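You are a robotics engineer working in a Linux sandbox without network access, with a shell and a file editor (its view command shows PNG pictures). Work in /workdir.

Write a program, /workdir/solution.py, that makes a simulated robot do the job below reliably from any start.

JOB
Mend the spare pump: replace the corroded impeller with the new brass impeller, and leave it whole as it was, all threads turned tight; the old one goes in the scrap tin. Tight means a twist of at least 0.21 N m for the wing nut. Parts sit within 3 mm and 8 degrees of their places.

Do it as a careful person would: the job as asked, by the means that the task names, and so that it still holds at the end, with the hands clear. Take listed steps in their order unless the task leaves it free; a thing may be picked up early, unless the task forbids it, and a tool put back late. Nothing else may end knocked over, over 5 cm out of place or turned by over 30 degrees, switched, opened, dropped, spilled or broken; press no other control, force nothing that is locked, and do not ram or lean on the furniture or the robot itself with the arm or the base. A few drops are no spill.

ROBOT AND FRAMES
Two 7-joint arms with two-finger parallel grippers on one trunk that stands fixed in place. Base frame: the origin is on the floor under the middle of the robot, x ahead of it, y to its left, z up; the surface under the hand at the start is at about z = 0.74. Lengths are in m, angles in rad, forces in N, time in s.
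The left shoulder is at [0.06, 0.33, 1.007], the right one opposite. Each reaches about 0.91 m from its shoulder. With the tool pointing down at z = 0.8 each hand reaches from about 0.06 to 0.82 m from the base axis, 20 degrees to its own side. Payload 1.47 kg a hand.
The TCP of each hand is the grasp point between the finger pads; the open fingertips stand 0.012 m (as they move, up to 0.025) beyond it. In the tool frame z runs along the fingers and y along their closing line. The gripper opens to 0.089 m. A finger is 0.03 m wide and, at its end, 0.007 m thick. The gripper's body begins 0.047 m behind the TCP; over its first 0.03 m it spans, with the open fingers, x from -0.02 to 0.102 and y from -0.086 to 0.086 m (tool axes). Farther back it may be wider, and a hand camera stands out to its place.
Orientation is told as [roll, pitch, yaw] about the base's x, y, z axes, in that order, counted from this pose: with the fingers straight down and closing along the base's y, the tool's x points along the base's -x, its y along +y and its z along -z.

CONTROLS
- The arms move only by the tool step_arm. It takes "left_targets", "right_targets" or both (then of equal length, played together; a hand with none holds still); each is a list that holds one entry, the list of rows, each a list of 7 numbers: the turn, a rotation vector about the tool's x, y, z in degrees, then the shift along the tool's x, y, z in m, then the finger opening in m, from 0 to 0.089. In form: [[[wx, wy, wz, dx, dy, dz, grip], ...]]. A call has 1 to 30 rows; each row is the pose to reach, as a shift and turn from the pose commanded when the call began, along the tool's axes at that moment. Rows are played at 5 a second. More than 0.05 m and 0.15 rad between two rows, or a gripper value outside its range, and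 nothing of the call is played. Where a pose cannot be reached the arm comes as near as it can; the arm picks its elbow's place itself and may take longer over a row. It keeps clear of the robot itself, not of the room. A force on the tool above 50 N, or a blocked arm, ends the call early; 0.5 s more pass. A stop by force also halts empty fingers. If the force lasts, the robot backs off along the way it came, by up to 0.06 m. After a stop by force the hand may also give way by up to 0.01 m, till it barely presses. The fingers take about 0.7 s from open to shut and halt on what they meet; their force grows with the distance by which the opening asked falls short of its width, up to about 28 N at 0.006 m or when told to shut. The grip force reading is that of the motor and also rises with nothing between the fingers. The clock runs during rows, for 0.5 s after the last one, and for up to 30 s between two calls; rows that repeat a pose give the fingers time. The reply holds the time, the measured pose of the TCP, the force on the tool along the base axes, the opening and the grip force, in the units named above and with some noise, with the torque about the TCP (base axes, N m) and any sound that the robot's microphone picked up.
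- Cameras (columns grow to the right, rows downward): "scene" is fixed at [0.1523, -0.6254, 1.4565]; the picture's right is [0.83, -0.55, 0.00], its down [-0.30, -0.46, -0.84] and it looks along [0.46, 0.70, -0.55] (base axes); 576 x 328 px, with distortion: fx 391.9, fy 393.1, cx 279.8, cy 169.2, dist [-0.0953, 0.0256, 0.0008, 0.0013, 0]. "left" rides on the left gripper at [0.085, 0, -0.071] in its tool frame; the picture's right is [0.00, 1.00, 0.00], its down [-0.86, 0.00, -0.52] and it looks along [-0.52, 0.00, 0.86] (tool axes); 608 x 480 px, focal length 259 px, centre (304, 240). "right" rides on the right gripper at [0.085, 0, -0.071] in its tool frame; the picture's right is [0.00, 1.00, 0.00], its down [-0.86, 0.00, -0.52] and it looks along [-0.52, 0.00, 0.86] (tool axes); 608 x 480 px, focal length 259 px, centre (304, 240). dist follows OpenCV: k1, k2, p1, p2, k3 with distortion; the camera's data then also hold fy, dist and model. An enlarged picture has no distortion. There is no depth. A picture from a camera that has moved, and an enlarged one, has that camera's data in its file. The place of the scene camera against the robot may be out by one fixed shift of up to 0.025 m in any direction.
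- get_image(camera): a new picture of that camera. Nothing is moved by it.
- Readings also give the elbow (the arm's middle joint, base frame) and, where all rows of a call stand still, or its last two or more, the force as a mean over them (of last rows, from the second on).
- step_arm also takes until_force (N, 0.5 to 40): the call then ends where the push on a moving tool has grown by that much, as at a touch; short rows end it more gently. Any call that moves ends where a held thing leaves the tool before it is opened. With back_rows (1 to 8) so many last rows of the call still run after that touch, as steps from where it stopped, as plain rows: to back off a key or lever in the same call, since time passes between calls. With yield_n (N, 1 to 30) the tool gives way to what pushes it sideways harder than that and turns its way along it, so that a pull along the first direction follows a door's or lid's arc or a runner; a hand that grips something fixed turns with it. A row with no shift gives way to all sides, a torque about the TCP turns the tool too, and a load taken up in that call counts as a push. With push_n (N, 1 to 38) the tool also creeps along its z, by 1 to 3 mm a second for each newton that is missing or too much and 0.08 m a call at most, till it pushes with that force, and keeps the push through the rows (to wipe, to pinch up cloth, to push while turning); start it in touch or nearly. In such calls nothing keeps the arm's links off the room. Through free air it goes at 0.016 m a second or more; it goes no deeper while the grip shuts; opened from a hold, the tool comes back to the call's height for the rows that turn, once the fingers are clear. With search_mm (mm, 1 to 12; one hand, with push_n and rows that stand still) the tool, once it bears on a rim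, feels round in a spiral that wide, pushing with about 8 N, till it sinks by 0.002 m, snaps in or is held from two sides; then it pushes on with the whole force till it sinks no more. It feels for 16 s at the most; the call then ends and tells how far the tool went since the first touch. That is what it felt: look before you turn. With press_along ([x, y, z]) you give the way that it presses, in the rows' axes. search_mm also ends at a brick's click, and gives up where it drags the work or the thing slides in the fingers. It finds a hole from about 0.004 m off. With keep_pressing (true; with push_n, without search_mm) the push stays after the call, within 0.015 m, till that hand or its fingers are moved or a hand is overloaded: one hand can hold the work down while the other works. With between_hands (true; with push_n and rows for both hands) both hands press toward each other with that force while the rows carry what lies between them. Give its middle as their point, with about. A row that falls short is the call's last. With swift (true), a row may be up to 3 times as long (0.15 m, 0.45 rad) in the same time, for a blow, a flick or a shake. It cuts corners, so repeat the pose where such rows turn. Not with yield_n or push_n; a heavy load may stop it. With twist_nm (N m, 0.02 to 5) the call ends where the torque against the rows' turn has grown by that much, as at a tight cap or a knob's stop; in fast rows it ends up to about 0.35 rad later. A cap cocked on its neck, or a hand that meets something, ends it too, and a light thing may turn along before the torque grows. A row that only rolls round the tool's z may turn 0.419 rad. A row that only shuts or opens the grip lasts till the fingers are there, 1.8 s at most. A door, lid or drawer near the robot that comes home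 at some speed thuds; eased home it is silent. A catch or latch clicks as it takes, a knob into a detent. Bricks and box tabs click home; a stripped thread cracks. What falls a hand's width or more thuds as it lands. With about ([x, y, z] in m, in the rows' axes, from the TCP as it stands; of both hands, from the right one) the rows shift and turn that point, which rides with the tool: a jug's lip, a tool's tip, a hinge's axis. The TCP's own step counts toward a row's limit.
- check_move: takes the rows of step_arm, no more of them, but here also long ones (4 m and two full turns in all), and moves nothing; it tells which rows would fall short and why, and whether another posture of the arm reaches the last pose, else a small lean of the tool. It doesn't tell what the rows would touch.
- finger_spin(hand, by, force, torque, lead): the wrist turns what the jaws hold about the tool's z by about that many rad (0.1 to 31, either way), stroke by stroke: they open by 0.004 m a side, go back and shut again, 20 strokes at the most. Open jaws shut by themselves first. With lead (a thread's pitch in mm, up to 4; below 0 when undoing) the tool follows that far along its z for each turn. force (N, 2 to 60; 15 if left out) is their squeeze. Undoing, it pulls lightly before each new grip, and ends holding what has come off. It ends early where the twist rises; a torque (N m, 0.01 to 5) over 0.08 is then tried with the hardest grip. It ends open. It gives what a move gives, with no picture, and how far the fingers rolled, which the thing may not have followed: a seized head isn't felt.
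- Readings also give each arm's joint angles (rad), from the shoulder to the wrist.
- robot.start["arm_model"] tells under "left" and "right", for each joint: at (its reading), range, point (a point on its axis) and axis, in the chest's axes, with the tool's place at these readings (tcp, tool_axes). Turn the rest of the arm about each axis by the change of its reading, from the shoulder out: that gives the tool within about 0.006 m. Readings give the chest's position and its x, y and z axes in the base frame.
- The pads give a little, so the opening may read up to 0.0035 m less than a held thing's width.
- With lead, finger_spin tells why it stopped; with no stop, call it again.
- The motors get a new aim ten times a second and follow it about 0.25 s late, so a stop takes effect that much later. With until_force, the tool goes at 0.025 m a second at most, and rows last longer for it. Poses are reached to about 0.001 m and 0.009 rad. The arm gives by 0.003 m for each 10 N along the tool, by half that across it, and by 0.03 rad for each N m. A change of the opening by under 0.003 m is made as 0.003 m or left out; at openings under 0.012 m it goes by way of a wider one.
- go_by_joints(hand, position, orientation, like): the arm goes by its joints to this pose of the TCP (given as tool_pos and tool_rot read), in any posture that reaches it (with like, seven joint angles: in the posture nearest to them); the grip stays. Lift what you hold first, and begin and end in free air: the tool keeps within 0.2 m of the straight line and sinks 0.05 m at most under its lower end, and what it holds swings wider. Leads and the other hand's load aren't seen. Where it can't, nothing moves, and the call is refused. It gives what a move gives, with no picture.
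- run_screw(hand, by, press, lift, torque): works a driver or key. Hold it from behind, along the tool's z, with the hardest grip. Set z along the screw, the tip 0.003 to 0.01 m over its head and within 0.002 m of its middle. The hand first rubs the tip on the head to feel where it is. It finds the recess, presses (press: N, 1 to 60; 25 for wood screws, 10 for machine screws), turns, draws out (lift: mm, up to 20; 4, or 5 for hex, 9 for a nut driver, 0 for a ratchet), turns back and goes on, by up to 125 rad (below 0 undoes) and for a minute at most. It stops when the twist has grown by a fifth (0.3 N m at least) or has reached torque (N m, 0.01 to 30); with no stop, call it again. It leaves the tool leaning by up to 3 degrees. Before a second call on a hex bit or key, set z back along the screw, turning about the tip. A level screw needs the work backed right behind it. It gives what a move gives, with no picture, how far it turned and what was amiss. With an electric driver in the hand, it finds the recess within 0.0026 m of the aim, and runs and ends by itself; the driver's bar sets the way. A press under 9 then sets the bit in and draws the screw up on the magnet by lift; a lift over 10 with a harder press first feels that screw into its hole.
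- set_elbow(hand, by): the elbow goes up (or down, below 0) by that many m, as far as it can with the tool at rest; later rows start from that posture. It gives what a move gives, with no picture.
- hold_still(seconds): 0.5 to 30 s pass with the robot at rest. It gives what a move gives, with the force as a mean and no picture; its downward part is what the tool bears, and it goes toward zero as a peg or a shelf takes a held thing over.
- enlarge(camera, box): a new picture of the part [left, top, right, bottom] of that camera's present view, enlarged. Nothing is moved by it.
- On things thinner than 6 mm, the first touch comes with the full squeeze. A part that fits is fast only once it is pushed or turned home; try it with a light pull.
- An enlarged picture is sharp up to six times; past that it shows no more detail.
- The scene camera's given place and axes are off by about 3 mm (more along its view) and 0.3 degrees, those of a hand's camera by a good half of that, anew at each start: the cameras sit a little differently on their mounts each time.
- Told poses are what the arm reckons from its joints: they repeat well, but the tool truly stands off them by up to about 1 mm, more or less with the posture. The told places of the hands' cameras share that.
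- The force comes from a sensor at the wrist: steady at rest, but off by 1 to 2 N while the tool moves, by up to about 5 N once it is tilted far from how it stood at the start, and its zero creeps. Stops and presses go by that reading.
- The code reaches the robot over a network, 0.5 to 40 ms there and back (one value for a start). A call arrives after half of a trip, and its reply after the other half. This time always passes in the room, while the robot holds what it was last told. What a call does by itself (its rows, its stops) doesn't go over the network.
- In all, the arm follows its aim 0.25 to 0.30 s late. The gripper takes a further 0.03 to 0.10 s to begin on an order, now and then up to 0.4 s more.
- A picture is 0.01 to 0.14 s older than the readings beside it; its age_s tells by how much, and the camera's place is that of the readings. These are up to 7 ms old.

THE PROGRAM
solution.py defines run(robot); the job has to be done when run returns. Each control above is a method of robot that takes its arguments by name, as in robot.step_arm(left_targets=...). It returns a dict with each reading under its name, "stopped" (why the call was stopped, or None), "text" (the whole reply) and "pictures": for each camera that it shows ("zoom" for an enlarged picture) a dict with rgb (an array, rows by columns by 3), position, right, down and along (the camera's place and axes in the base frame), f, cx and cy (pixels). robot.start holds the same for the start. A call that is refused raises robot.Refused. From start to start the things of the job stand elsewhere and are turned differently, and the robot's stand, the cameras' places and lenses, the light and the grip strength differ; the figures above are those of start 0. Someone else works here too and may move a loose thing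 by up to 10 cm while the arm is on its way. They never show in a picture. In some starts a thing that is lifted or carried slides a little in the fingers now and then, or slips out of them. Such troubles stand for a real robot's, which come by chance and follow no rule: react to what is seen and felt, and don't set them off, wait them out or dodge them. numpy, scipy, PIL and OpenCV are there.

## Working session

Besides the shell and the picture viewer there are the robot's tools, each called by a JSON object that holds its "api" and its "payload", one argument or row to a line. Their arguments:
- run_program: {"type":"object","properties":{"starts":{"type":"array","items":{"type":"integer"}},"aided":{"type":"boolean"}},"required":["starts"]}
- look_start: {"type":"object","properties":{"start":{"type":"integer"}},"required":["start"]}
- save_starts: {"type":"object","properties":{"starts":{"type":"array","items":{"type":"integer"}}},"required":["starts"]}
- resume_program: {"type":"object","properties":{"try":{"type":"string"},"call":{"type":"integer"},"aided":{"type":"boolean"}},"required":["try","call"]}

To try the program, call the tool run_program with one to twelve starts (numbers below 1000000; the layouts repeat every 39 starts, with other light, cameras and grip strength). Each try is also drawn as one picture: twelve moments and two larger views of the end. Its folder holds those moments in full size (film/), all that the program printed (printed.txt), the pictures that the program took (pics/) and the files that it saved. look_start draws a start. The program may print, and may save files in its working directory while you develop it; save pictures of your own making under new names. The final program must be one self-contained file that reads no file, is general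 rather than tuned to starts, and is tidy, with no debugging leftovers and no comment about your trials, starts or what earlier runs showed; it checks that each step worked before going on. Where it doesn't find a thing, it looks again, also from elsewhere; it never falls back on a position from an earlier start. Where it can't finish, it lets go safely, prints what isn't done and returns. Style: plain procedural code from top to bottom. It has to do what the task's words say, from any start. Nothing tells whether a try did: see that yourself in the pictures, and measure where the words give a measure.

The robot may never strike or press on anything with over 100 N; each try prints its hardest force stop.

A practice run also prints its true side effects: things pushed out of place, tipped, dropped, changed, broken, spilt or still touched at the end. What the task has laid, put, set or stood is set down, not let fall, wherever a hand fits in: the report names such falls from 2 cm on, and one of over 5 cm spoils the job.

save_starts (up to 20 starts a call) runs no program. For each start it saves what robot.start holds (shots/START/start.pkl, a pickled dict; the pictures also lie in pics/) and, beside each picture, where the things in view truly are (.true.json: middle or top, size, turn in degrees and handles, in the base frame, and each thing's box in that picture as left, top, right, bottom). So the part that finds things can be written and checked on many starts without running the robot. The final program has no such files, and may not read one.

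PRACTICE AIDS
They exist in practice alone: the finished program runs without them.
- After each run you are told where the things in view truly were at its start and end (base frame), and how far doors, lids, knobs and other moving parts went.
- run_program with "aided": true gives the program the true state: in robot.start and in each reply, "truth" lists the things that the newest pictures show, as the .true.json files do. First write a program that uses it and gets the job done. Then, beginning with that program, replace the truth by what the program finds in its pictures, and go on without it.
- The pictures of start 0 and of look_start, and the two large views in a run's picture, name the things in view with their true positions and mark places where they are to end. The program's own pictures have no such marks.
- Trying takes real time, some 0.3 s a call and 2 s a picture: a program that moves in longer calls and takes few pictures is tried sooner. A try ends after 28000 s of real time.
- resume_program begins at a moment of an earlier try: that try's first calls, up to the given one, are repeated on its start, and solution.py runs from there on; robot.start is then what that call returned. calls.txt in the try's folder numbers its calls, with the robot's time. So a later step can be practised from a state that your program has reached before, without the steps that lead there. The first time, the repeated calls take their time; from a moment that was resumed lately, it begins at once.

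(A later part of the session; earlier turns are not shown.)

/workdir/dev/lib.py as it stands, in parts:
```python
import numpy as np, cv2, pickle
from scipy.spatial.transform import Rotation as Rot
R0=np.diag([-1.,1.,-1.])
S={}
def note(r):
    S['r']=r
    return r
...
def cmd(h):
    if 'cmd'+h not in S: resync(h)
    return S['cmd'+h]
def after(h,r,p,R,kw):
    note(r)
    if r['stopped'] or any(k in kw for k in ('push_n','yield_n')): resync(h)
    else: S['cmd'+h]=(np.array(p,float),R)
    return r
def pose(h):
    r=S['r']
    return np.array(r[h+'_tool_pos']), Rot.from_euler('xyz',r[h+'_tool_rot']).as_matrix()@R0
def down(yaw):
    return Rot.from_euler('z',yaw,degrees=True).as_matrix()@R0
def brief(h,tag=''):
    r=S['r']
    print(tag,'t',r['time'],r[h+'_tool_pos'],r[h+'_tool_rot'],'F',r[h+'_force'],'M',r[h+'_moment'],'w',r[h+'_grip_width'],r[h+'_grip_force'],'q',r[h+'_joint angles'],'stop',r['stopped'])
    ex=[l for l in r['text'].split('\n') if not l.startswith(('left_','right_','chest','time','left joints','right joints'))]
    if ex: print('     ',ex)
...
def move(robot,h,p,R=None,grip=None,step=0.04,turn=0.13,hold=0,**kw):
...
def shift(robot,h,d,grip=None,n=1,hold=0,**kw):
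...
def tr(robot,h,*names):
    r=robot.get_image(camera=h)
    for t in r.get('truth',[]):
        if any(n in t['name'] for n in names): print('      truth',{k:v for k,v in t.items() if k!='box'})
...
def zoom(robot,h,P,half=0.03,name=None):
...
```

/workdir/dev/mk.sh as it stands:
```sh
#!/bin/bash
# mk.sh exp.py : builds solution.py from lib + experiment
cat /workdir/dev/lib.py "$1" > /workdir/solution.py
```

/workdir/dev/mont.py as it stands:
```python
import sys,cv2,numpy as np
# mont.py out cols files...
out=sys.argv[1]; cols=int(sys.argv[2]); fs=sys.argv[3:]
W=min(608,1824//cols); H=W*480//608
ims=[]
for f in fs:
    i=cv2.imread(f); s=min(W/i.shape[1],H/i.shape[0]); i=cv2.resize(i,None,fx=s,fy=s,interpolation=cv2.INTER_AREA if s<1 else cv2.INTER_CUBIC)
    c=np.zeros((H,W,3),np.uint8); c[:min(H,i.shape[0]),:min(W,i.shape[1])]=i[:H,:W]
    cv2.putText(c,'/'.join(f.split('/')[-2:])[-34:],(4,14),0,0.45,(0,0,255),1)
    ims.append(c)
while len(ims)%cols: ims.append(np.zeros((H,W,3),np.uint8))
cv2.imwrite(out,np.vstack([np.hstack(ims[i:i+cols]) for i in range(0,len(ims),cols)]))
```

{"api": "run_program", "payload": {
  "starts": [0],
  "aided": true
}}

```text
start 0: the program ran to its end; ended at 112 s after 32 calls; force stops 0; side effects: none; picture: runs/005_start0/film.png
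truly, at the start (base frame, m): brass impeller middle [0.506, -0.032, 0.754], turned 52.0 degrees; pump cover middle [0.668, 0.15, 0.886], turned -90.0 degrees; shaft cap middle [0.68, 0.15, 0.888], turned -90.0 degrees; wing nut middle [0.618, 0.15, 0.884], turned -90.0 degrees; wing nut middle [0.711, 0.096, 0.884], turned -90.0 degrees; wing nut middle [0.711, 0.204, 0.884], turned -90.0 degrees; scrap tin top [0.657, -0.209, 0.744], turned -59.0 degrees
truly, at the end (base frame, m): brass impeller middle [0.506, -0.032, 0.754], turned 52.0 degrees; pump cover middle [0.668, 0.15, 0.886], turned -90.0 degrees; shaft cap middle [0.68, 0.15, 0.888], turned -90.0 degrees; wing nut middle [0.618, 0.15, 0.884], turned 90.0 degrees; wing nut middle [0.711, 0.096, 0.884], turned -90.0 degrees; wing nut middle [0.711, 0.204, 0.884], turned -90.0 degrees; scrap tin top [0.657, -0.209, 0.744], turned -59.0 degrees; scrap tin middle [0.657, -0.209, 0.757], turned -59.0 degrees; spare pump leaflet middle [1.008, 0.334, 0.873], turned -93.0 degrees
9, -1.133, 1.065, -2.204] stop None
touch 0 t 34.1 [0.4999, 0.2501, 0.7647] [-0.002, -0.002, -0.004] F [0.4, -0.1, 0.5] M [0.04, 0.06, 0.0] w 0.0 22.7 q [2.059, -0.965, -1.827, 2.236, -1.19, 1.026, -2.18] stop stopped in row 15 (left hand): the force on the tool changed by as much as was asked; the commanded pose now lies on the row's line, as far along as the tool got
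      ["stopped in row 15 (left hand): the force on the tool changed by as much as was asked; the commanded pose now lies on the row's line, as far along as the tool got"]
 t 39.7 [0.6181, 0.1501, 0.9434] [0.009, 0.0, 1.576] F [0.0, -0.2, 0.2] M [0.02, -0.01, 0.0] w 0.0201 0.0 q [2.648, -0.717, -2.009, 1.518, -0.653, 1.335, -0.864] stop None
 t 41.5 [0.6185, 0.1504, 0.9114] [0.007, 0.0, 1.574] F [0.0, -0.6, 0.2] M [0.07, 0.01, 0.0] w 0.0201 0.0 q [2.653, -0.735, -2.051, 1.574, -0.67, 1.258, -0.853] stop None
 t 43.4 [0.6181, 0.1504, 0.9114] [0.009, 0.0, 1.572] F [-2.1, 1.1, 0.6] M [-0.1, 0.07, 0.0] w 0.0041 26.2 q [2.653, -0.735, -2.051, 1.574, -0.67, 1.258, -0.853] stop None
spin {'by': -3.14, 'force': 20, 'lead': -1.0} t 54.3 [0.6182, 0.1485, 0.9118] [-0.002, 0.007, -1.562] F [0.1, -0.2, 0.1] M [0.03, 0.01, 0.0] w 0.0128 0.0 q [2.864, -0.56, -2.386, 1.599, -0.417, 1.152, 2.154] stop None
      ['fingers rolled: -3.142', 'strokes: 2']
      truth {'name': 'wing nut', 'centre': [0.618, 0.15, 0.884], 'size': [0.031, 0.015, 0.019], 'yaw': 90.0, 'tilt': 0, 'foot_top_z': [0.874, 0.894]}
      truth {'name': 'wing nut', 'centre': [0.711, 0.096, 0.884], 'size': [0.031, 0.015, 0.019], 'yaw': -90.0, 'tilt': 0, 'foot_top_z': [0.874, 0.893]}
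      truth {'name': 'wing nut', 'centre': [0.711, 0.204, 0.884], 'size': [0.031, 0.015, 0.019], 'yaw': -90.0, 'tilt': 0, 'foot_top_z': [0.874, 0.893]}
spin {'by': -12.56, 'force': 20, 'lead': -1.0} t 112.2 [0.6178, 0.1495, 0.9134] [-0.004, -0.019, -1.574] F [0.1, -0.5, 0.4] M [0.08, 0.01, 0.0] w 0.0128 0.0 q [2.634, -0.733, -2.035, 1.587, -0.663, 1.244, 2.278] stop None
      ['fingers rolled: -12.566', 'strokes: 5']
      truth {'name': 'wing nut', 'centre': [0.618, 0.15, 0.884], 'size': [0.031, 0.015, 0.019], 'yaw': 90.0, 'tilt': 0, 'foot_top_z': [0.874, 0.894]}
      truth {'name': 'wing nut', 'centre': [0.711, 0.096, 0.884], 'size': [0.031, 0.015, 0.019], 'yaw': -90.0, 'tilt': 0, 'foot_top_z': [0.874, 0.893]}
      truth {'name': 'wing nut', 'centre': [0.711, 0.204, 0.884], 'size': [0.031, 0.015, 0.019], 'yaw': -90.0, 'tilt': 0, 'foot_top_z': [0.874, 0.893]}
```

```bash
cd /workdir/runs/005_start0; cut -c1-170 printed.txt | grep touch; cat calls.txt | tail -15; python3 ../../dev/mont.py ../../dev/a.png 3 a.png b.png c.png d.png b_full.png d_full.png 
```

```text
touch 0.089 t 8.6 [0.4996, 0.25, 0.7526] [0.0, 0.0, -0.001] F [0.0, 0.2, 0.5] M [-0.01, 0.01, 0.01] w 0.0887 0.1 q [2.079, -0.983, -1.861, 2.231, -1.218, 1.014, -2.164] s
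touch 0.06 t 15.5 [0.5002, 0.2504, 0.7613] [0.0, -0.002, -0.001] F [0.2, 0.2, 0.7] M [-0.03, 0.04, 0.0] w 0.06 0.1 q [2.065, -0.97, -1.836, 2.232, -1.197, 1.025, -2.175] 
touch 0.036 t 21.9 [0.4999, 0.2498, 0.7648] [0.004, 0.004, -0.002] F [0.0, 0.0, 0.7] M [0.01, 0.0, 0.0] w 0.036 0.1 q [2.066, -0.965, -1.827, 2.229, -1.185, 1.037, -2.178
touch 0.018 t 28.0 [0.5004, 0.2499, 0.7656] [-0.002, -0.002, 0.005] F [0.0, -0.1, 0.4] M [0.02, 0.0, 0.0] w 0.018 0.0 q [2.059, -0.965, -1.826, 2.234, -1.187, 1.028, -2.1
touch 0 t 34.1 [0.4999, 0.2501, 0.7647] [-0.002, -0.002, -0.004] F [0.4, -0.1, 0.5] M [0.04, 0.06, 0.0] w 0.0 22.7 q [2.059, -0.965, -1.827, 2.236, -1.19, 1.026, -2.18] s
18 39.7 s step_arm
19 41.5 s step_arm
20 41.6 s get_image
21 41.6 s enlarge
22 43.4 s step_arm
23 43.5 s get_image
24 43.5 s enlarge
25 54.3 s finger_spin
26 54.3 s get_image
27 54.4 s enlarge
28 54.4 s get_image
29 112.2 s finger_spin
30 112.2 s get_image
31 112.3 s enlarge
32 112.3 s get_image
```

View /workdir/dev/a.png

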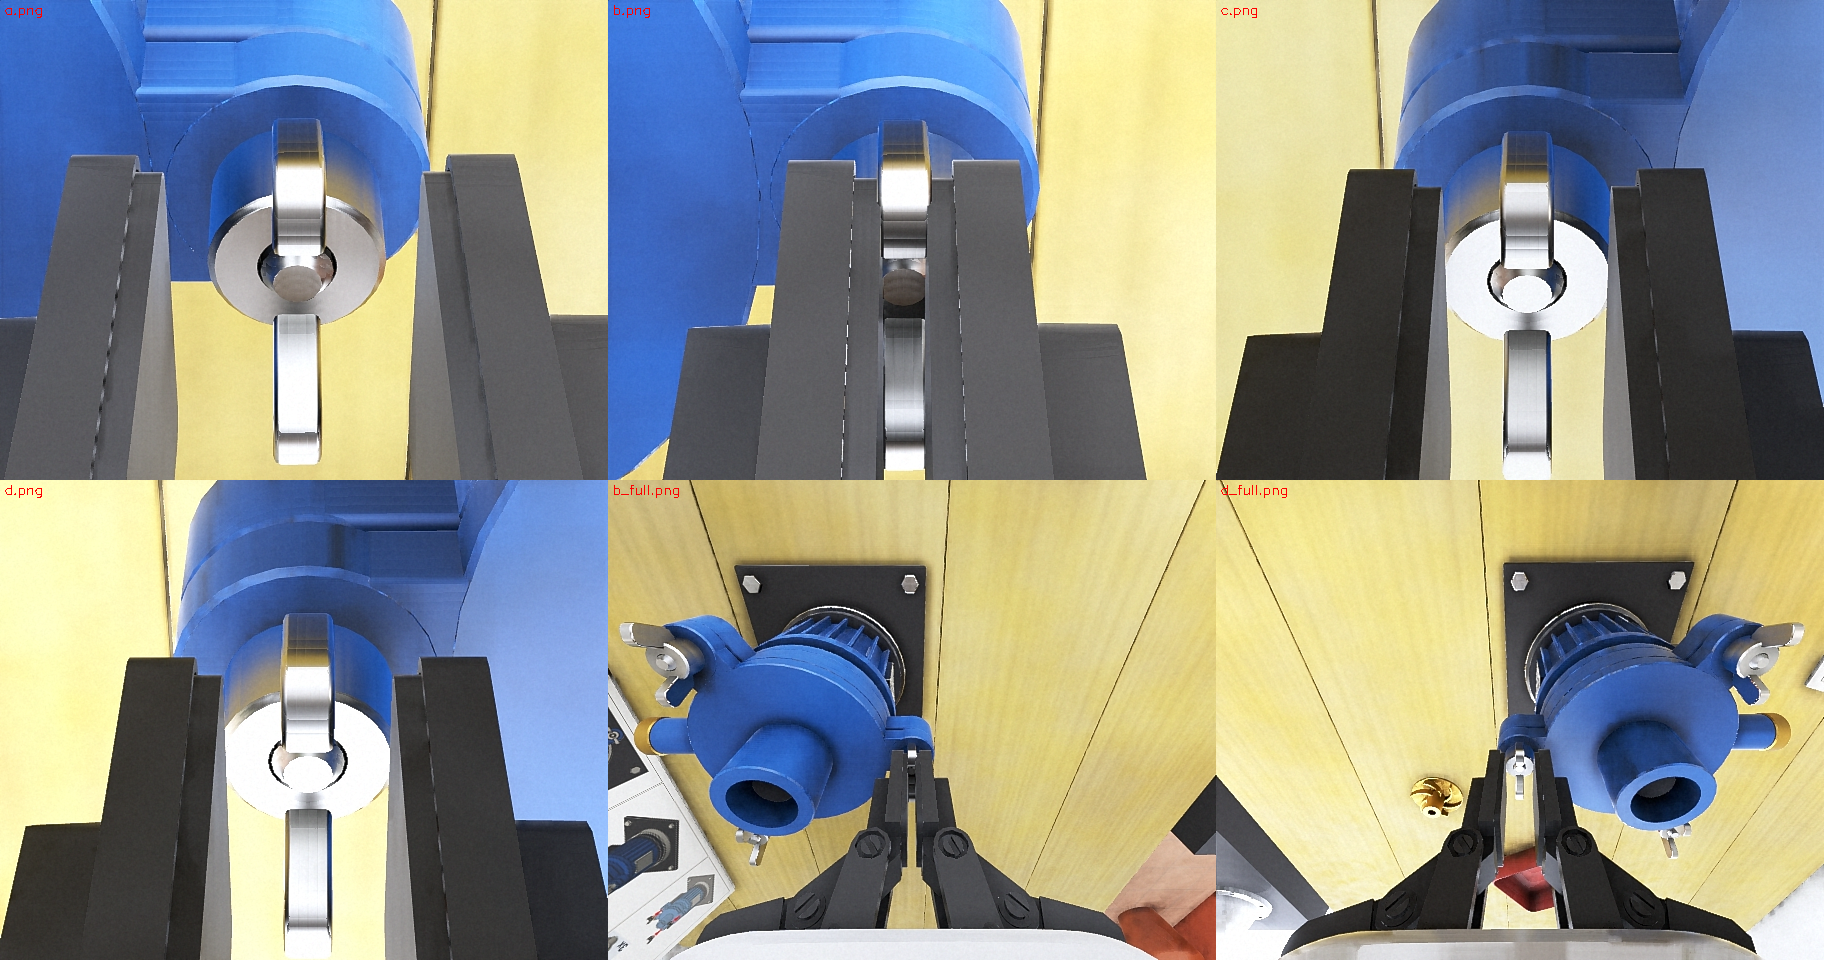

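```bash
cd /workdir; cat >> dev/lib.py <<'E'
def rows_call(robot,h,rows,**kw):
    p0,Rc=cmd(h); d=np.array(rows[-1],float); S['grip'+h]=d[6]
    rows=[[float(x) for x in r] for r in rows]
    return after(h,robot.step_arm(**{h+'_targets':[rows]},**kw),p0+Rc@d[3:6],Rc@Rot.from_rotvec(d[:3],degrees=True).as_matrix(),kw)
def roll(robot,h,deg,dz,grip,n=8,pre=0,hold=0,**kw):
    rows=[[0,0,0,0,0,0,grip]]*pre+[[0,0,deg*k/n,0,0,dz*k/n,grip] for k in range(1,n+1)]
    rows+=[rows[-1]]*hold
    return rows_call(robot,h,rows,**kw)
E
cat > dev/e3.py <<'E'
def run(robot):
    note(robot.start); h='left'
    N=np.array([0.618,0.15,0.884])
    move(robot,h,N+[0,0,0.06],down(90),grip=0.02); brief(h)
    move(robot,h,[N[0],N[1],0.9115],down(90),step=0.01,hold=2); brief(h)
    for k in range(26):
        shift(robot,h,[0,0,0],grip=0.0); brief(h,'shut')
        if k==0:
            for j in range(6):
                roll(robot,h,-5,0,0.0,n=1,hold=1); brief(h,'crack')
            roll(robot,h,-150,-0.0005,0.0,hold=2); brief(h,'turned %d'%k)
        else:
            roll(robot,h,-180,-0.0005,0.0,hold=2); brief(h,'turned %d'%k)
        f0=S['r'][h+'_force'][2]
        shift(robot,h,[0,0,-0.0015],hold=2); brief(h,'pull')
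        if k%4==0: tr(robot,h,'nut')
        if S['r'][h+'_force'][2]-f0>-1.5:
            print('free',k); break
        shift(robot,h,[0,0,0.0015])
        roll(robot,h,180,0,0.04,pre=1); 
    zoom(robot,h,N,0.02,'a'); tr(robot,h,'nut')
    shift(robot,h,[0,0,-0.02],n=10,until_force=5); brief(h,'lift')
    zoom(robot,h,N,0.02,'b'); tr(robot,h,'nut')
    zoom(robot,h,N+[0,0,0.03],0.02,'c')
E
dev/mk.sh dev/e3.py
```

```text
(no output)
```

{"api": "run_program", "payload": {
  "starts": [0],
  "aided": true
}}

```text
start 0: the program ran to its end; ended at 17 s after 21 calls; force stops 0; side effects: pump nut0 is still touched; picture: runs/006_start0/film.png
truly, at the start (base frame, m): brass impeller middle [0.506, -0.032, 0.754], turned 52.0 degrees; pump cover middle [0.668, 0.15, 0.886], turned -90.0 degrees; shaft cap middle [0.68, 0.15, 0.888], turned -90.0 degrees; wing nut middle [0.618, 0.15, 0.884], turned -90.0 degrees; wing nut middle [0.711, 0.096, 0.884], turned -90.0 degrees; wing nut middle [0.711, 0.204, 0.884], turned -90.0 degrees; scrap tin top [0.657, -0.209, 0.744], turned -59.0 degrees
truly, at the end (base frame, m): brass impeller middle [0.506, -0.032, 0.754], turned 52.0 degrees; pump cover middle [0.668, 0.15, 0.886], turned -90.0 degrees; shaft cap middle [0.68, 0.15, 0.888], turned -90.0 degrees; wing nut middle [0.618, 0.15, 0.884], turned 90.0 degrees; wing nut middle [0.711, 0.096, 0.884], turned -90.0 degrees; wing nut middle [0.711, 0.204, 0.884], turned -90.0 degrees; scrap tin top [0.657, -0.209, 0.744], turned -59.0 degrees; scrap tin middle [0.657, -0.209, 0.757], turned -59.0 degrees; spare pump leaflet middle [1.008, 0.334, 0.873], turned -93.0 degrees
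.0041 25.8 q [2.712, -0.654, -2.168, 1.595, -0.571, 1.201, -0.475] stop None
crack t 12.2 [0.6176, 0.1502, 0.9114] [0.002, 0.0, 2.094] F [-0.2, -0.1, 0.5] M [0.0, 0.01, 0.01] w 0.0041 25.8 q [2.737, -0.634, -2.208, 1.599, -0.538, 1.189, -0.405] stop None
turned 0 t 14.8 [0.6178, 0.1487, 0.9118] [0.002, -0.003, -1.569] F [1.1, -4.2, 0.2] M [0.15, -0.05, -0.03] w 0.0041 25.7 q [2.787, -0.593, -2.286, 1.606, -0.476, 1.161, 2.182] stop None
pull t 16.0 [0.6178, 0.1487, 0.9118] [0.002, -0.003, -1.569] F [1.7, -4.3, -1.2] M [0.05, -0.05, -0.02] w 0.0041 26.1 q [2.787, -0.595, -2.286, 1.604, -0.476, 1.161, 2.182] stop None
      truth {'name': 'wing nut', 'centre': [0.618, 0.15, 0.884], 'size': [0.031, 0.015, 0.019], 'yaw': 90.0, 'tilt': 0, 'foot_top_z': [0.874, 0.894]}
      truth {'name': 'wing nut', 'centre': [0.711, 0.096, 0.884], 'size': [0.031, 0.015, 0.019], 'yaw': -90.0, 'tilt': 0, 'foot_top_z': [0.874, 0.893]}
      truth {'name': 'wing nut', 'centre': [0.711, 0.204, 0.884], 'size': [0.031, 0.015, 0.019], 'yaw': -90.0, 'tilt': 0, 'foot_top_z': [0.874, 0.893]}
free 0
      truth {'name': 'wing nut', 'centre': [0.618, 0.15, 0.884], 'size': [0.031, 0.015, 0.019], 'yaw': 90.0, 'tilt': 0, 'foot_top_z': [0.874, 0.894]}
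      truth {'name': 'wing nut', 'centre': [0.711, 0.096, 0.884], 'size': [0.031, 0.015, 0.019], 'yaw': -90.0, 'tilt': 0, 'foot_top_z': [0.874, 0.893]}
      truth {'name': 'wing nut', 'centre': [0.711, 0.204, 0.884], 'size': [0.031, 0.015, 0.019], 'yaw': -90.0, 'tilt': 0, 'foot_top_z': [0.874, 0.893]}
lift t 17.2 [0.6178, 0.1487, 0.9119] [0.0, -0.004, -1.565] F [-0.3, -1.9, 0.3] M [0.03, -0.02, 0.03] w 0.0041 26.0 q [2.787, -0.597, -2.285, 1.602, -0.478, 1.164, 2.187] stop stopped in row 3 (left hand): the force on the tool changed by as much as was asked; the commanded pose now lies on the row's line, as far along as the tool got
      ["stopped in row 3 (left hand): the force on the tool changed by as much as was asked; the commanded pose now lies on the row's line, as far along as the tool got"]
      truth {'name': 'wing nut', 'centre': [0.618, 0.15, 0.884], 'size': [0.031, 0.015, 0.019], 'yaw': 90.0, 'tilt': 0, 'foot_top_z': [0.874, 0.894]}
      truth {'name': 'wing nut', 'centre': [0.711, 0.096, 0.884], 'size': [0.031, 0.015, 0.019], 'yaw': -90.0, 'tilt': 0, 'foot_top_z': [0.874, 0.893]}
      truth {'name': 'wing nut', 'centre': [0.711, 0.204, 0.884], 'size': [0.031, 0.015, 0.019], 'yaw': -90.0, 'tilt': 0, 'foot_top_z': [0.874, 0.893]}
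```

```bash
cd /workdir/runs/006_start0; cut -c1-190 printed.txt | head -14
```

```text
 t 3.2 [0.6181, 0.1496, 0.9435] [0.0, 0.0, 1.571] F [0.4, -0.1, -0.1] M [0.01, 0.07, 0.0] w 0.0196 0.0 q [2.674, -0.667, -2.075, 1.536, -0.599, 1.297, -0.897] stop None
 t 5.0 [0.6178, 0.1503, 0.9114] [0.0, 0.0, 1.571] F [0.1, 0.0, 0.0] M [-0.01, 0.02, 0.01] w 0.0196 0.0 q [2.683, -0.688, -2.114, 1.59, -0.616, 1.222, -0.883] stop None
shut t 6.2 [0.6179, 0.1503, 0.9114] [0.0, 0.0, 1.571] F [0.8, -0.5, 0.1] M [0.0, -0.01, 0.0] w 0.0041 25.9 q [2.683, -0.688, -2.114, 1.592, -0.616, 1.22, -0.883] stop None
crack t 7.2 [0.6179, 0.1503, 0.9114] [0.0, 0.0, 1.656] F [0.0, -0.2, 0.4] M [0.01, -0.03, -0.04] w 0.0041 26.2 q [2.688, -0.681, -2.124, 1.592, -0.607, 1.216, -0.803] stop None
crack t 8.2 [0.6178, 0.1502, 0.9114] [0.0, 0.0, 1.743] F [0.2, 0.0, 0.5] M [-0.02, 0.03, -0.05] w 0.0041 25.9 q [2.693, -0.674, -2.135, 1.593, -0.599, 1.213, -0.721] stop None
crack t 9.2 [0.6177, 0.1502, 0.9114] [0.0, 0.0, 1.834] F [0.1, -0.1, 0.3] M [-0.04, 0.02, -0.03] w 0.0041 25.4 q [2.7, -0.667, -2.147, 1.593, -0.588, 1.21, -0.637] stop None
crack t 10.2 [0.6177, 0.1502, 0.9114] [0.0, 0.0, 1.92] F [-0.3, -0.1, 0.4] M [0.0, -0.02, 0.01] w 0.0041 26.3 q [2.707, -0.661, -2.157, 1.595, -0.579, 1.206, -0.555] stop None
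crack t 11.2 [0.6176, 0.1502, 0.9114] [0.0, 0.0, 2.005] F [-0.1, -0.1, 0.2] M [0.03, 0.01, -0.01] w 0.0041 25.8 q [2.712, -0.654, -2.168, 1.595, -0.571, 1.201, -0.475] stop None
crack t 12.2 [0.6176, 0.1502, 0.9114] [0.002, 0.0, 2.094] F [-0.2, -0.1, 0.5] M [0.0, 0.01, 0.01] w 0.0041 25.8 q [2.737, -0.634, -2.208, 1.599, -0.538, 1.189, -0.405] stop None
turned 0 t 14.8 [0.6178, 0.1487, 0.9118] [0.002, -0.003, -1.569] F [1.1, -4.2, 0.2] M [0.15, -0.05, -0.03] w 0.0041 25.7 q [2.787, -0.593, -2.286, 1.606, -0.476, 1.161, 2.182] stop None
pull t 16.0 [0.6178, 0.1487, 0.9118] [0.002, -0.003, -1.569] F [1.7, -4.3, -1.2] M [0.05, -0.05, -0.02] w 0.0041 26.1 q [2.787, -0.595, -2.286, 1.604, -0.476, 1.161, 2.182] stop None
      truth {'name': 'wing nut', 'centre': [0.618, 0.15, 0.884], 'size': [0.031, 0.015, 0.019], 'yaw': 90.0, 'tilt': 0, 'foot_top_z': [0.874, 0.894]}
      truth {'name': 'wing nut', 'centre': [0.711, 0.096, 0.884], 'size': [0.031, 0.015, 0.019], 'yaw': -90.0, 'tilt': 0, 'foot_top_z': [0.874, 0.893]}
      truth {'name': 'wing nut', 'centre': [0.711, 0.204, 0.884], 'size': [0.031, 0.015, 0.019], 'yaw': -90.0, 'tilt': 0, 'foot_top_z': [0.874, 0.893]}
```

```bash
cd /workdir; cat > dev/e3.py <<'E'
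def run(robot):
    note(robot.start); h='left'
    N=np.array([0.6178,0.1495,0.884])
    move(robot,h,N+[0,0,0.06],down(90),grip=0.02); brief(h)
    move(robot,h,[N[0],N[1],0.9115],down(90),step=0.01,hold=2); brief(h)
    for k in range(26):
        shift(robot,h,[0,0,0],grip=0.0); brief(h,'shut')
        if k==0:
            for j in range(6):
                roll(robot,h,-5,0,0.0,n=1,hold=1)
            roll(robot,h,-150,-0.0005,0.0,hold=2); brief(h,'turned %d'%k)
        else:
            roll(robot,h,-180,-0.0005,0.0,hold=2); brief(h,'turned %d'%k)
        f0=S['r'][h+'_force'][2]; z0=pose(h)[0][2]
        shift(robot,h,[0,0,-0.003],hold=2); brief(h,'pull')
        if k%4==0: tr(robot,h,'nut')
        if pose(h)[0][2]-z0>0.0018:
            print('free',k); break
        shift(robot,h,[0,0,0.003])
        roll(robot,h,180,0,0.04,pre=1); 
    zoom(robot,h,N,0.02,'a'); tr(robot,h,'nut')
    shift(robot,h,[0,0,-0.02],n=10,until_force=5); brief(h,'lift')
    zoom(robot,h,N,0.02,'b'); tr(robot,h,'nut')
    zoom(robot,h,N+[0,0,0.03],0.02,'c')
E
dev/mk.sh dev/e3.py
```

```text
(no output)
```

{"api": "run_program", "payload": {
  "starts": [0],
  "aided": true
}}

```text
start 0: the program ran to its end; ended at 123 s after 84 calls; force stops 0; side effects: pump nut0 is still touched; picture: runs/007_start0/film.png
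truly, at the start (base frame, m): brass impeller middle [0.506, -0.032, 0.754], turned 52.0 degrees; pump cover middle [0.668, 0.15, 0.886], turned -90.0 degrees; shaft cap middle [0.68, 0.15, 0.888], turned -90.0 degrees; wing nut middle [0.618, 0.15, 0.884], turned -90.0 degrees; wing nut middle [0.711, 0.096, 0.884], turned -90.0 degrees; wing nut middle [0.711, 0.204, 0.884], turned -90.0 degrees; scrap tin top [0.657, -0.209, 0.744], turned -59.0 degrees
truly, at the end (base frame, m): brass impeller middle [0.506, -0.032, 0.754], turned 52.0 degrees; pump cover middle [0.668, 0.15, 0.886], turned -90.0 degrees; shaft cap middle [0.68, 0.15, 0.888], turned -90.0 degrees; wing nut middle [0.617, 0.15, 0.914], turned 90.0 degrees; wing nut middle [0.711, 0.096, 0.884], turned -90.0 degrees; wing nut middle [0.711, 0.204, 0.884], turned -90.0 degrees; scrap tin top [0.657, -0.209, 0.744], turned -59.0 degrees; scrap tin middle [0.657, -0.209, 0.757], turned -59.0 degrees; spare pump leaflet middle [1.008, 0.334, 0.873], turned -93.0 degrees
63, 1.553, -0.942, 1.422, -0.721] stop None
turned 11 t 109.8 [0.6179, 0.1491, 0.9177] [0.0, -0.005, -1.576] F [-0.6, -2.8, 0.6] M [0.05, 0.01, 0.0] w 0.0041 25.9 q [2.752, -0.613, -2.231, 1.592, -0.508, 1.189, 2.192] stop None
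pull t 111.0 [0.6179, 0.1491, 0.9177] [0.002, -0.005, -1.576] F [4.1, -4.7, -5.0] M [0.0, -0.11, -0.02] w 0.0041 25.7 q [2.758, -0.606, -2.241, 1.595, -0.499, 1.183, 2.187] stop None
shut t 115.8 [0.6179, 0.1489, 0.9169] [0.0, 0.002, 1.571] F [0.9, -0.9, 0.2] M [0.11, -0.04, 0.01] w 0.0041 25.9 q [2.55, -0.951, -1.768, 1.55, -0.937, 1.422, -0.726] stop None
turned 12 t 118.4 [0.6178, 0.1496, 0.9181] [0.0, 0.0, -1.569] F [0.1, -0.2, 0.2] M [0.04, 0.0, 0.0] w 0.0041 26.1 q [2.768, -0.604, -2.251, 1.59, -0.496, 1.189, 2.19] stop None
pull t 119.6 [0.6179, 0.1495, 0.9208] [-0.002, -0.002, -1.569] F [0.1, -0.4, 0.0] M [0.04, 0.01, 0.0] w 0.0041 25.9 q [2.766, -0.602, -2.248, 1.585, -0.492, 1.196, 2.189] stop None
      truth {'name': 'wing nut', 'centre': [0.618, 0.15, 0.894], 'size': [0.031, 0.015, 0.019], 'yaw': 90.0, 'tilt': 0, 'foot_top_z': [0.884, 0.903]}
      truth {'name': 'wing nut', 'centre': [0.711, 0.096, 0.884], 'size': [0.031, 0.015, 0.019], 'yaw': -90.0, 'tilt': 0, 'foot_top_z': [0.874, 0.893]}
      truth {'name': 'wing nut', 'centre': [0.711, 0.204, 0.884], 'size': [0.031, 0.015, 0.019], 'yaw': -90.0, 'tilt': 0, 'foot_top_z': [0.874, 0.893]}
free 12
      truth {'name': 'wing nut', 'centre': [0.618, 0.15, 0.894], 'size': [0.031, 0.015, 0.019], 'yaw': 90.0, 'tilt': 0, 'foot_top_z': [0.884, 0.903]}
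      truth {'name': 'wing nut', 'centre': [0.711, 0.096, 0.884], 'size': [0.031, 0.015, 0.019], 'yaw': -90.0, 'tilt': 0, 'foot_top_z': [0.874, 0.893]}
      truth {'name': 'wing nut', 'centre': [0.711, 0.204, 0.884], 'size': [0.031, 0.015, 0.019], 'yaw': -90.0, 'tilt': 0, 'foot_top_z': [0.874, 0.893]}
lift t 122.3 [0.6176, 0.1495, 0.941] [-0.002, -0.002, -1.569] F [-0.1, -0.6, -0.1] M [0.08, -0.02, -0.01] w 0.0041 25.8 q [2.761, -0.585, -2.231, 1.553, -0.478, 1.241, 2.18] stop None
      truth {'name': 'wing nut', 'centre': [0.617, 0.15, 0.914], 'size': [0.031, 0.015, 0.019], 'yaw': 90.0, 'tilt': 0, 'foot_top_z': [0.904, 0.923]}
      truth {'name': 'wing nut', 'centre': [0.711, 0.096, 0.884], 'size': [0.031, 0.015, 0.019], 'yaw': -90.0, 'tilt': 0, 'foot_top_z': [0.874, 0.893]}
      truth {'name': 'wing nut', 'centre': [0.711, 0.204, 0.884], 'size': [0.031, 0.015, 0.019], 'yaw': -90.0, 'tilt': 0, 'foot_top_z': [0.874, 0.893]}
```

```bash
cd /workdir/runs/007_start0; grep -v "0.711" printed.txt | cut -c1-140 ; python3 ../../dev/mont.py ../../dev/a.png 3 a.png b.png c.png 
```

```text
 t 3.4 [0.6179, 0.1495, 0.9428] [0.003, -0.004, 1.571] F [0.3, 0.2, 0.0] M [-0.03, 0.03, 0.0] w 0.0196 0.0 q [2.677, -0.67, -2.075, 1.531, -
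 t 5.2 [0.6176, 0.1497, 0.9115] [0.003, -0.002, 1.571] F [0.1, 0.0, 0.2] M [0.0, 0.01, 0.0] w 0.0196 0.0 q [2.688, -0.688, -2.115, 1.587, -0
shut t 6.4 [0.618, 0.1497, 0.9116] [0.002, -0.002, 1.571] F [1.6, -0.4, 0.2] M [0.07, -0.04, -0.03] w 0.0041 25.9 q [2.688, -0.688, -2.115, 
turned 0 t 15.0 [0.6179, 0.1493, 0.912] [0.002, -0.004, -1.573] F [0.0, -0.3, 0.5] M [-0.07, 0.01, 0.03] w 0.0041 26.1 q [2.784, -0.595, -2.
pull t 16.2 [0.6179, 0.1493, 0.912] [0.002, -0.005, -1.573] F [1.4, -1.3, -6.8] M [-0.04, -0.03, 0.01] w 0.0041 26.3 q [2.782, -0.595, -2.28
      truth {'name': 'wing nut', 'centre': [0.618, 0.15, 0.884], 'size': [0.031, 0.015, 0.019], 'yaw': 90.0, 'tilt': 0, 'foot_top_z': [0.874
shut t 21.0 [0.618, 0.1496, 0.9121] [0.0, 0.004, 1.567] F [0.1, -0.2, 0.2] M [0.02, 0.01, 0.01] w 0.0041 25.8 q [2.55, -0.944, -1.785, 1.559
turned 1 t 23.6 [0.6179, 0.149, 0.9126] [0.002, -0.002, -1.567] F [0.9, -0.8, 0.3] M [-0.01, 0.01, 0.03] w 0.0041 25.9 q [2.772, -0.606, -2.
pull t 24.8 [0.6179, 0.149, 0.9126] [0.003, -0.002, -1.569] F [5.0, -3.2, -5.5] M [0.02, -0.08, 0.01] w 0.0041 25.9 q [2.768, -0.604, -2.257
shut t 29.6 [0.6179, 0.1494, 0.9126] [0.0, 0.0, 1.569] F [1.8, -0.8, 0.1] M [0.09, -0.03, 0.02] w 0.0041 25.4 q [2.553, -0.942, -1.785, 1.55
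turned 2 t 32.2 [0.618, 0.1495, 0.9129] [-0.005, -0.003, -1.571] F [0.1, 0.2, 0.4] M [-0.17, -0.03, -0.01] w 0.0041 25.6 q [2.772, -0.611, -
pull t 33.4 [0.618, 0.1495, 0.9129] [-0.007, -0.004, -1.573] F [1.1, -0.9, -7.1] M [-0.1, -0.05, 0.01] w 0.0041 26.0 q [2.77, -0.613, -2.257
shut t 38.3 [0.6179, 0.1493, 0.9128] [0.002, 0.0, 1.569] F [1.1, -0.4, 0.2] M [0.03, -0.05, -0.01] w 0.0041 26.3 q [2.555, -0.942, -1.787, 1
turned 3 t 40.9 [0.6179, 0.1495, 0.9132] [-0.002, -0.003, -1.567] F [0.6, -0.1, 0.1] M [-0.05, -0.03, 0.0] w 0.0041 25.5 q [2.772, -0.607, -
pull t 42.1 [0.6179, 0.1495, 0.9132] [-0.003, -0.003, -1.567] F [1.6, -0.8, -7.2] M [-0.04, -0.02, -0.01] w 0.0041 26.1 q [2.77, -0.607, -2.
shut t 46.9 [0.6179, 0.1499, 0.9139] [-0.003, 0.002, 1.572] F [1.6, -0.3, 0.1] M [0.01, -0.03, 0.01] w 0.0041 25.0 q [2.546, -0.946, -1.777,
turned 4 t 49.5 [0.6178, 0.1493, 0.9142] [0.002, -0.003, -1.569] F [0.7, -0.5, 0.6] M [-0.01, -0.01, 0.01] w 0.0041 25.6 q [2.766, -0.606, -
pull t 50.7 [0.6178, 0.1493, 0.9143] [0.002, -0.003, -1.569] F [0.9, -1.0, -4.5] M [-0.01, -0.03, 0.0] w 0.0041 25.9 q [2.765, -0.606, -2.25
      truth {'name': 'wing nut', 'centre': [0.618, 0.15, 0.886], 'size': [0.031, 0.015, 0.019], 'yaw': 90.0, 'tilt': 0, 'foot_top_z': [0.876
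shut t 55.5 [0.618, 0.1504, 0.9141] [0.0, 0.002, 1.571] F [1.7, 1.4, 0.2] M [0.03, 0.04, 0.0] w 0.0041 25.6 q [2.546, -0.949, -1.775, 1.557,
turned 5 t 58.1 [0.6179, 0.1488, 0.9142] [-0.003, -0.003, -1.566] F [1.6, -2.9, 0.3] M [-0.03, -0.04, -0.03] w 0.0041 25.8 q [2.768, -0.611,
pull t 59.3 [0.6179, 0.1488, 0.9142] [-0.005, -0.003, -1.566] F [3.9, -4.1, -4.4] M [-0.02, -0.09, -0.03] w 0.0041 25.4 q [2.768, -0.611, -2
shut t 64.1 [0.6179, 0.1503, 0.9145] [0.0, 0.003, 1.571] F [0.5, 0.0, 0.1] M [0.05, -0.05, 0.03] w 0.0041 26.1 q [2.548, -0.941, -1.784, 1.5
turned 6 t 66.7 [0.6179, 0.1489, 0.9148] [0.002, -0.004, -1.566] F [1.3, -2.8, 0.5] M [-0.13, -0.05, -0.03] w 0.0041 25.9 q [2.775, -0.6, -2
pull t 67.9 [0.6179, 0.1489, 0.9148] [0.002, -0.002, -1.566] F [3.8, -4.0, -4.6] M [-0.13, -0.13, -0.03] w 0.0041 25.7 q [2.775, -0.599, -2.
shut t 72.7 [0.6182, 0.1505, 0.9149] [0.0, 0.004, 1.572] F [-0.8, 1.9, 1.1] M [0.08, 0.01, 0.0] w 0.0041 26.2 q [2.546, -0.951, -1.772, 1.55
turned 7 t 75.2 [0.6178, 0.1488, 0.9154] [0.002, -0.006, -1.574] F [-0.3, -2.9, 0.7] M [0.01, -0.02, -0.01] w 0.0041 25.8 q [2.759, -0.611, 
pull t 76.5 [0.6178, 0.1488, 0.9154] [0.002, -0.006, -1.576] F [3.4, -5.0, -5.0] M [0.02, -0.12, -0.02] w 0.0041 25.7 q [2.758, -0.609, -2.2
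shut t 81.2 [0.6181, 0.1503, 0.9154] [0.002, 0.003, 1.571] F [-0.7, -0.1, 0.2] M [0.05, 0.0, -0.01] w 0.0041 26.2 q [2.546, -0.949, -1.772, 
turned 8 t 83.8 [0.6179, 0.149, 0.9158] [0.002, -0.004, -1.569] F [2.4, -2.8, 0.3] M [0.03, -0.07, -0.03] w 0.0041 26.5 q [2.763, -0.607, -2
pull t 85.0 [0.6179, 0.1491, 0.9158] [0.0, -0.005, -1.569] F [4.7, -4.1, -4.7] M [-0.02, -0.14, -0.03] w 0.0041 25.5 q [2.761, -0.607, -2.24
      truth {'name': 'wing nut', 'centre': [0.618, 0.15, 0.888], 'size': [0.031, 0.015, 0.019], 'yaw': 90.0, 'tilt': 0, 'foot_top_z': [0.878
shut t 90.0 [0.6179, 0.1495, 0.916] [0.0, 0.004, 1.573] F [-0.1, -0.5, 0.3] M [0.08, -0.02, 0.0] w 0.0041 25.6 q [2.546, -0.949, -1.77, 1.55
turned 9 t 92.7 [0.6178, 0.1498, 0.9164] [0.002, -0.002, -1.571] F [0.2, -0.6, 0.6] M [0.06, 0.01, -0.01] w 0.0041 25.8 q [2.761, -0.607, -2
pull t 93.8 [0.6178, 0.1498, 0.9165] [0.002, -0.002, -1.573] F [2.0, -1.8, -4.9] M [0.06, -0.08, -0.01] w 0.0041 25.7 q [2.759, -0.607, -2.2
shut t 98.6 [0.6179, 0.1495, 0.9165] [0.003, 0.0, 1.575] F [2.0, -0.8, 0.6] M [0.04, -0.04, -0.04] w 0.0041 26.3 q [2.555, -0.946, -1.777, 1
turned 10 t 101.2 [0.6178, 0.1499, 0.9169] [0.0, -0.003, -1.571] F [0.3, -0.3, 0.8] M [0.08, -0.03, 0.0] w 0.0041 25.7 q [2.765, -0.606, -2.
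pull t 102.4 [0.6178, 0.1499, 0.9169] [-0.002, -0.003, -1.571] F [2.4, -1.6, -4.4] M [0.07, -0.06, -0.01] w 0.0041 25.6 q [2.765, -0.606, -2
shut t 107.2 [0.618, 0.15, 0.9173] [-0.002, 0.003, 1.574] F [0.8, -0.4, 0.3] M [0.04, 0.01, 0.0] w 0.0041 25.4 q [2.545, -0.955, -1.763, 1.5
turned 11 t 109.8 [0.6179, 0.1491, 0.9177] [0.0, -0.005, -1.576] F [-0.6, -2.8, 0.6] M [0.05, 0.01, 0.0] w 0.0041 25.9 q [2.752, -0.613, -2.
pull t 111.0 [0.6179, 0.1491, 0.9177] [0.002, -0.005, -1.576] F [4.1, -4.7, -5.0] M [0.0, -0.11, -0.02] w 0.0041 25.7 q [2.758, -0.606, -2.2
shut t 115.8 [0.6179, 0.1489, 0.9169] [0.0, 0.002, 1.571] F [0.9, -0.9, 0.2] M [0.11, -0.04, 0.01] w 0.0041 25.9 q [2.55, -0.951, -1.768, 1.
turned 12 t 118.4 [0.6178, 0.1496, 0.9181] [0.0, 0.0, -1.569] F [0.1, -0.2, 0.2] M [0.04, 0.0, 0.0] w 0.0041 26.1 q [2.768, -0.604, -2.251, 
pull t 119.6 [0.6179, 0.1495, 0.9208] [-0.002, -0.002, -1.569] F [0.1, -0.4, 0.0] M [0.04, 0.01, 0.0] w 0.0041 25.9 q [2.766, -0.602, -2.248
      truth {'name': 'wing nut', 'centre': [0.618, 0.15, 0.894], 'size': [0.031, 0.015, 0.019], 'yaw': 90.0, 'tilt': 0, 'foot_top_z': [0.884
free 12
      truth {'name': 'wing nut', 'centre': [0.618, 0.15, 0.894], 'size': [0.031, 0.015, 0.019], 'yaw': 90.0, 'tilt': 0, 'foot_top_z': [0.884
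lift t 122.3 [0.6176, 0.1495, 0.941] [-0.002, -0.002, -1.569] F [-0.1, -0.6, -0.1] M [0.08, -0.02, -0.01] w 0.0041 25.8 q [2.761, -0.585, -2
      truth {'name': 'wing nut', 'centre': [0.617, 0.15, 0.914], 'size': [0.031, 0.015, 0.019], 'yaw': 90.0, 'tilt': 0, 'foot_top_z': [0.904
```

View /workdir/dev/a.png

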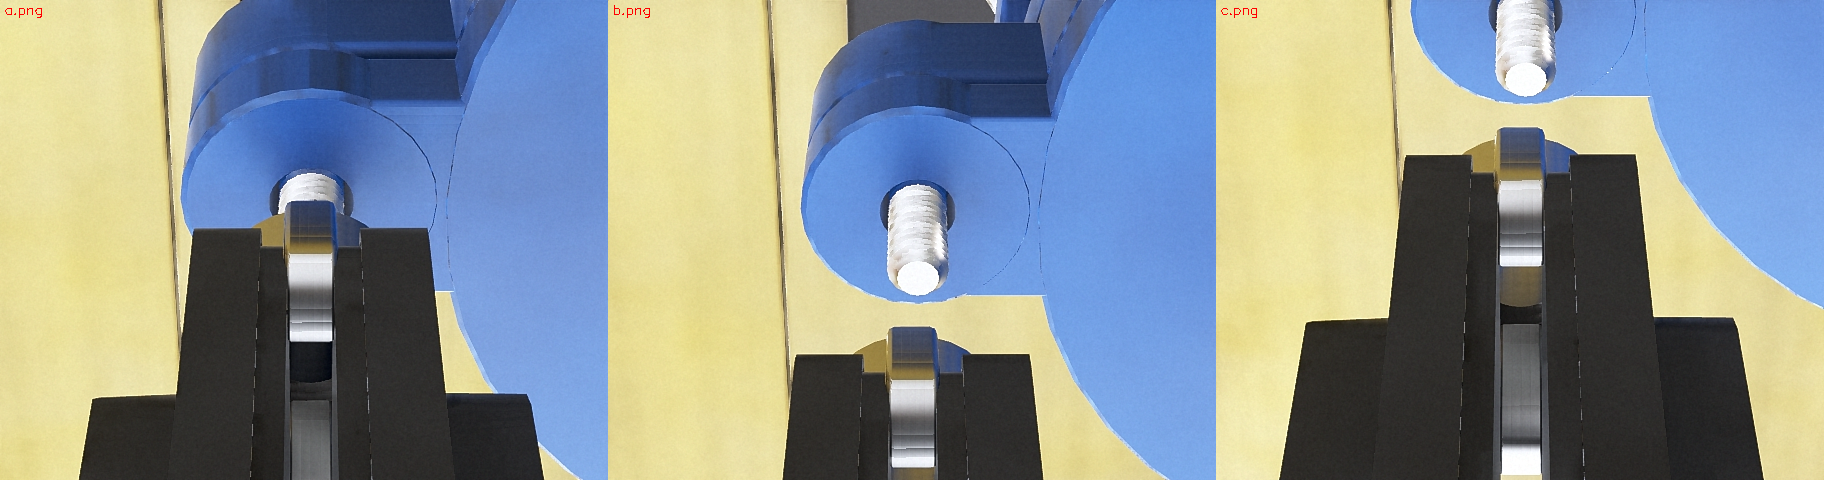

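```bash
cd /workdir; sed -i "s/print(tag,'t',r\['time'\]/print(tag,'wall %.0f'%(time.time()-T0),'t',r['time']/; s/^import numpy as np, cv2, pickle/import numpy as np, cv2, pickle, time\nT0=time.time()/" dev/lib.py
cat >> dev/lib.py <<'E'
SH={'left':np.array([0.06,0.33,1.007]),'right':np.array([0.06,-0.33,1.007])}
def stretch(h,p,R):
    z=R[:,2]; d=np.array(p)-0.2467*z-SH[h]; a=d@z
    return np.hypot(a,np.linalg.norm(d-a*z)-0.076)
def lean_for(h,tip,lim=0.643,ext=0.025):
    o=(np.array(tip)-SH[h])*[1,1,0]; o/=np.linalg.norm(o)
    ax=np.cross([0,0,-1],o)
    for th in np.arange(0,60,0.25):
        L=Rot.from_rotvec(ax*np.radians(th)).as_matrix(); R=L@R0
        if stretch(h,np.array(tip)-ext*R[:,2],R)<=lim: return L,th
def tipmove(robot,h,tip,yaw,L=None,**kw):
    if L is None: L=lean_for(h,tip)[0]
    R=L@down(yaw)
    return move(robot,h,np.array(tip)-0.025*R[:,2],R,**kw)
def things(r,name): return [t for t in r['truth'] if t['name']==name]
E
cat > dev/e4.py <<'E'
def run(robot):
    note(robot.start); h='left'
    C=np.array(things(robot.start,'pump cover')[0]['centre'])+[0.012,0,0]
    Ns=[C+[0.062*np.cos(a),0.062*np.sin(a),0] for a in np.radians([-60,180,60])]
    spots=[np.array([C[0]-0.15+0.05*k,C[1]+0.20-0.0*k,0.74]) for k in range(3)]
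    for i,N in enumerate(Ns):
        N[2]=0.8865
        L,th=lean_for(h,N+[0,0,0.007]); print('lean',th)
        tipmove(robot,h,N+[0,0,0.05],90,grip=0.02,turn=0.14); brief(h,'above')
        tipmove(robot,h,N,90,L,step=0.015); brief(h,'at')
        shift(robot,h,[0,0,0],grip=0.0); brief(h,'shut')
        for k in range(20):
            z0=pose(h)[0][2]
            roll(robot,h,-180,-0.003,0.0); brief(h,'turned %d'%k)
            if pose(h)[0][2]-z0>0.002 and S['r'][h+'_force'][2]>-2:
                print('free',k); break
            rows=[[0,0,0,0,0,0.0025,0.0],[0,0,0,0,0,0.0025,0.04]]+[[0,0,22.5*j,0,0,0.0025,0.04] for j in range(1,9)]+[[0,0,180,0,0,0.0025,0.0]]
            rows_call(robot,h,rows); brief(h,'back')
        tipmove(robot,h,N+[0,0,0.045],270,step=0.015); brief(h,'lift')
        tipmove(robot,h,spots[i]+[0,0,0.19],180); brief(h,'over')
        tipmove(robot,h,spots[i]+[0,0,0.018],180); brief(h,'low')
        tipmove(robot,h,spots[i]+[0,0,0.008],180,step=0.002,until_force=2); brief(h,'down')
        shift(robot,h,[0,0,0],grip=0.02)
        tipmove(robot,h,spots[i]+[0,0,0.05],180); 
        zoom(robot,h,spots[i]+[0,0,0.01],0.03,'nut%d'%i); brief(h,'zoomed')
        tipmove(robot,h,spots[i]+[0,0,0.19],180,grip=0.02); 
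    tipmove(robot,h,[C[0],C[1],0.94],90,grip=0.06)
    zoom(robot,h,C,0.07,'cover')
    tipmove(robot,h,[C[0],C[1],0.885],90,step=0.02); brief(h,'cover')
    shift(robot,h,[0,0,0],grip=0.0); brief(h,'shut')
    tipmove(robot,h,[C[0],C[1],0.93],90,step=0.003,until_force=15); brief(h,'lifted')
    tr(robot,h,'cover','cap','imp')
E
dev/mk.sh dev/e4.py
```

```text
(no output)
```

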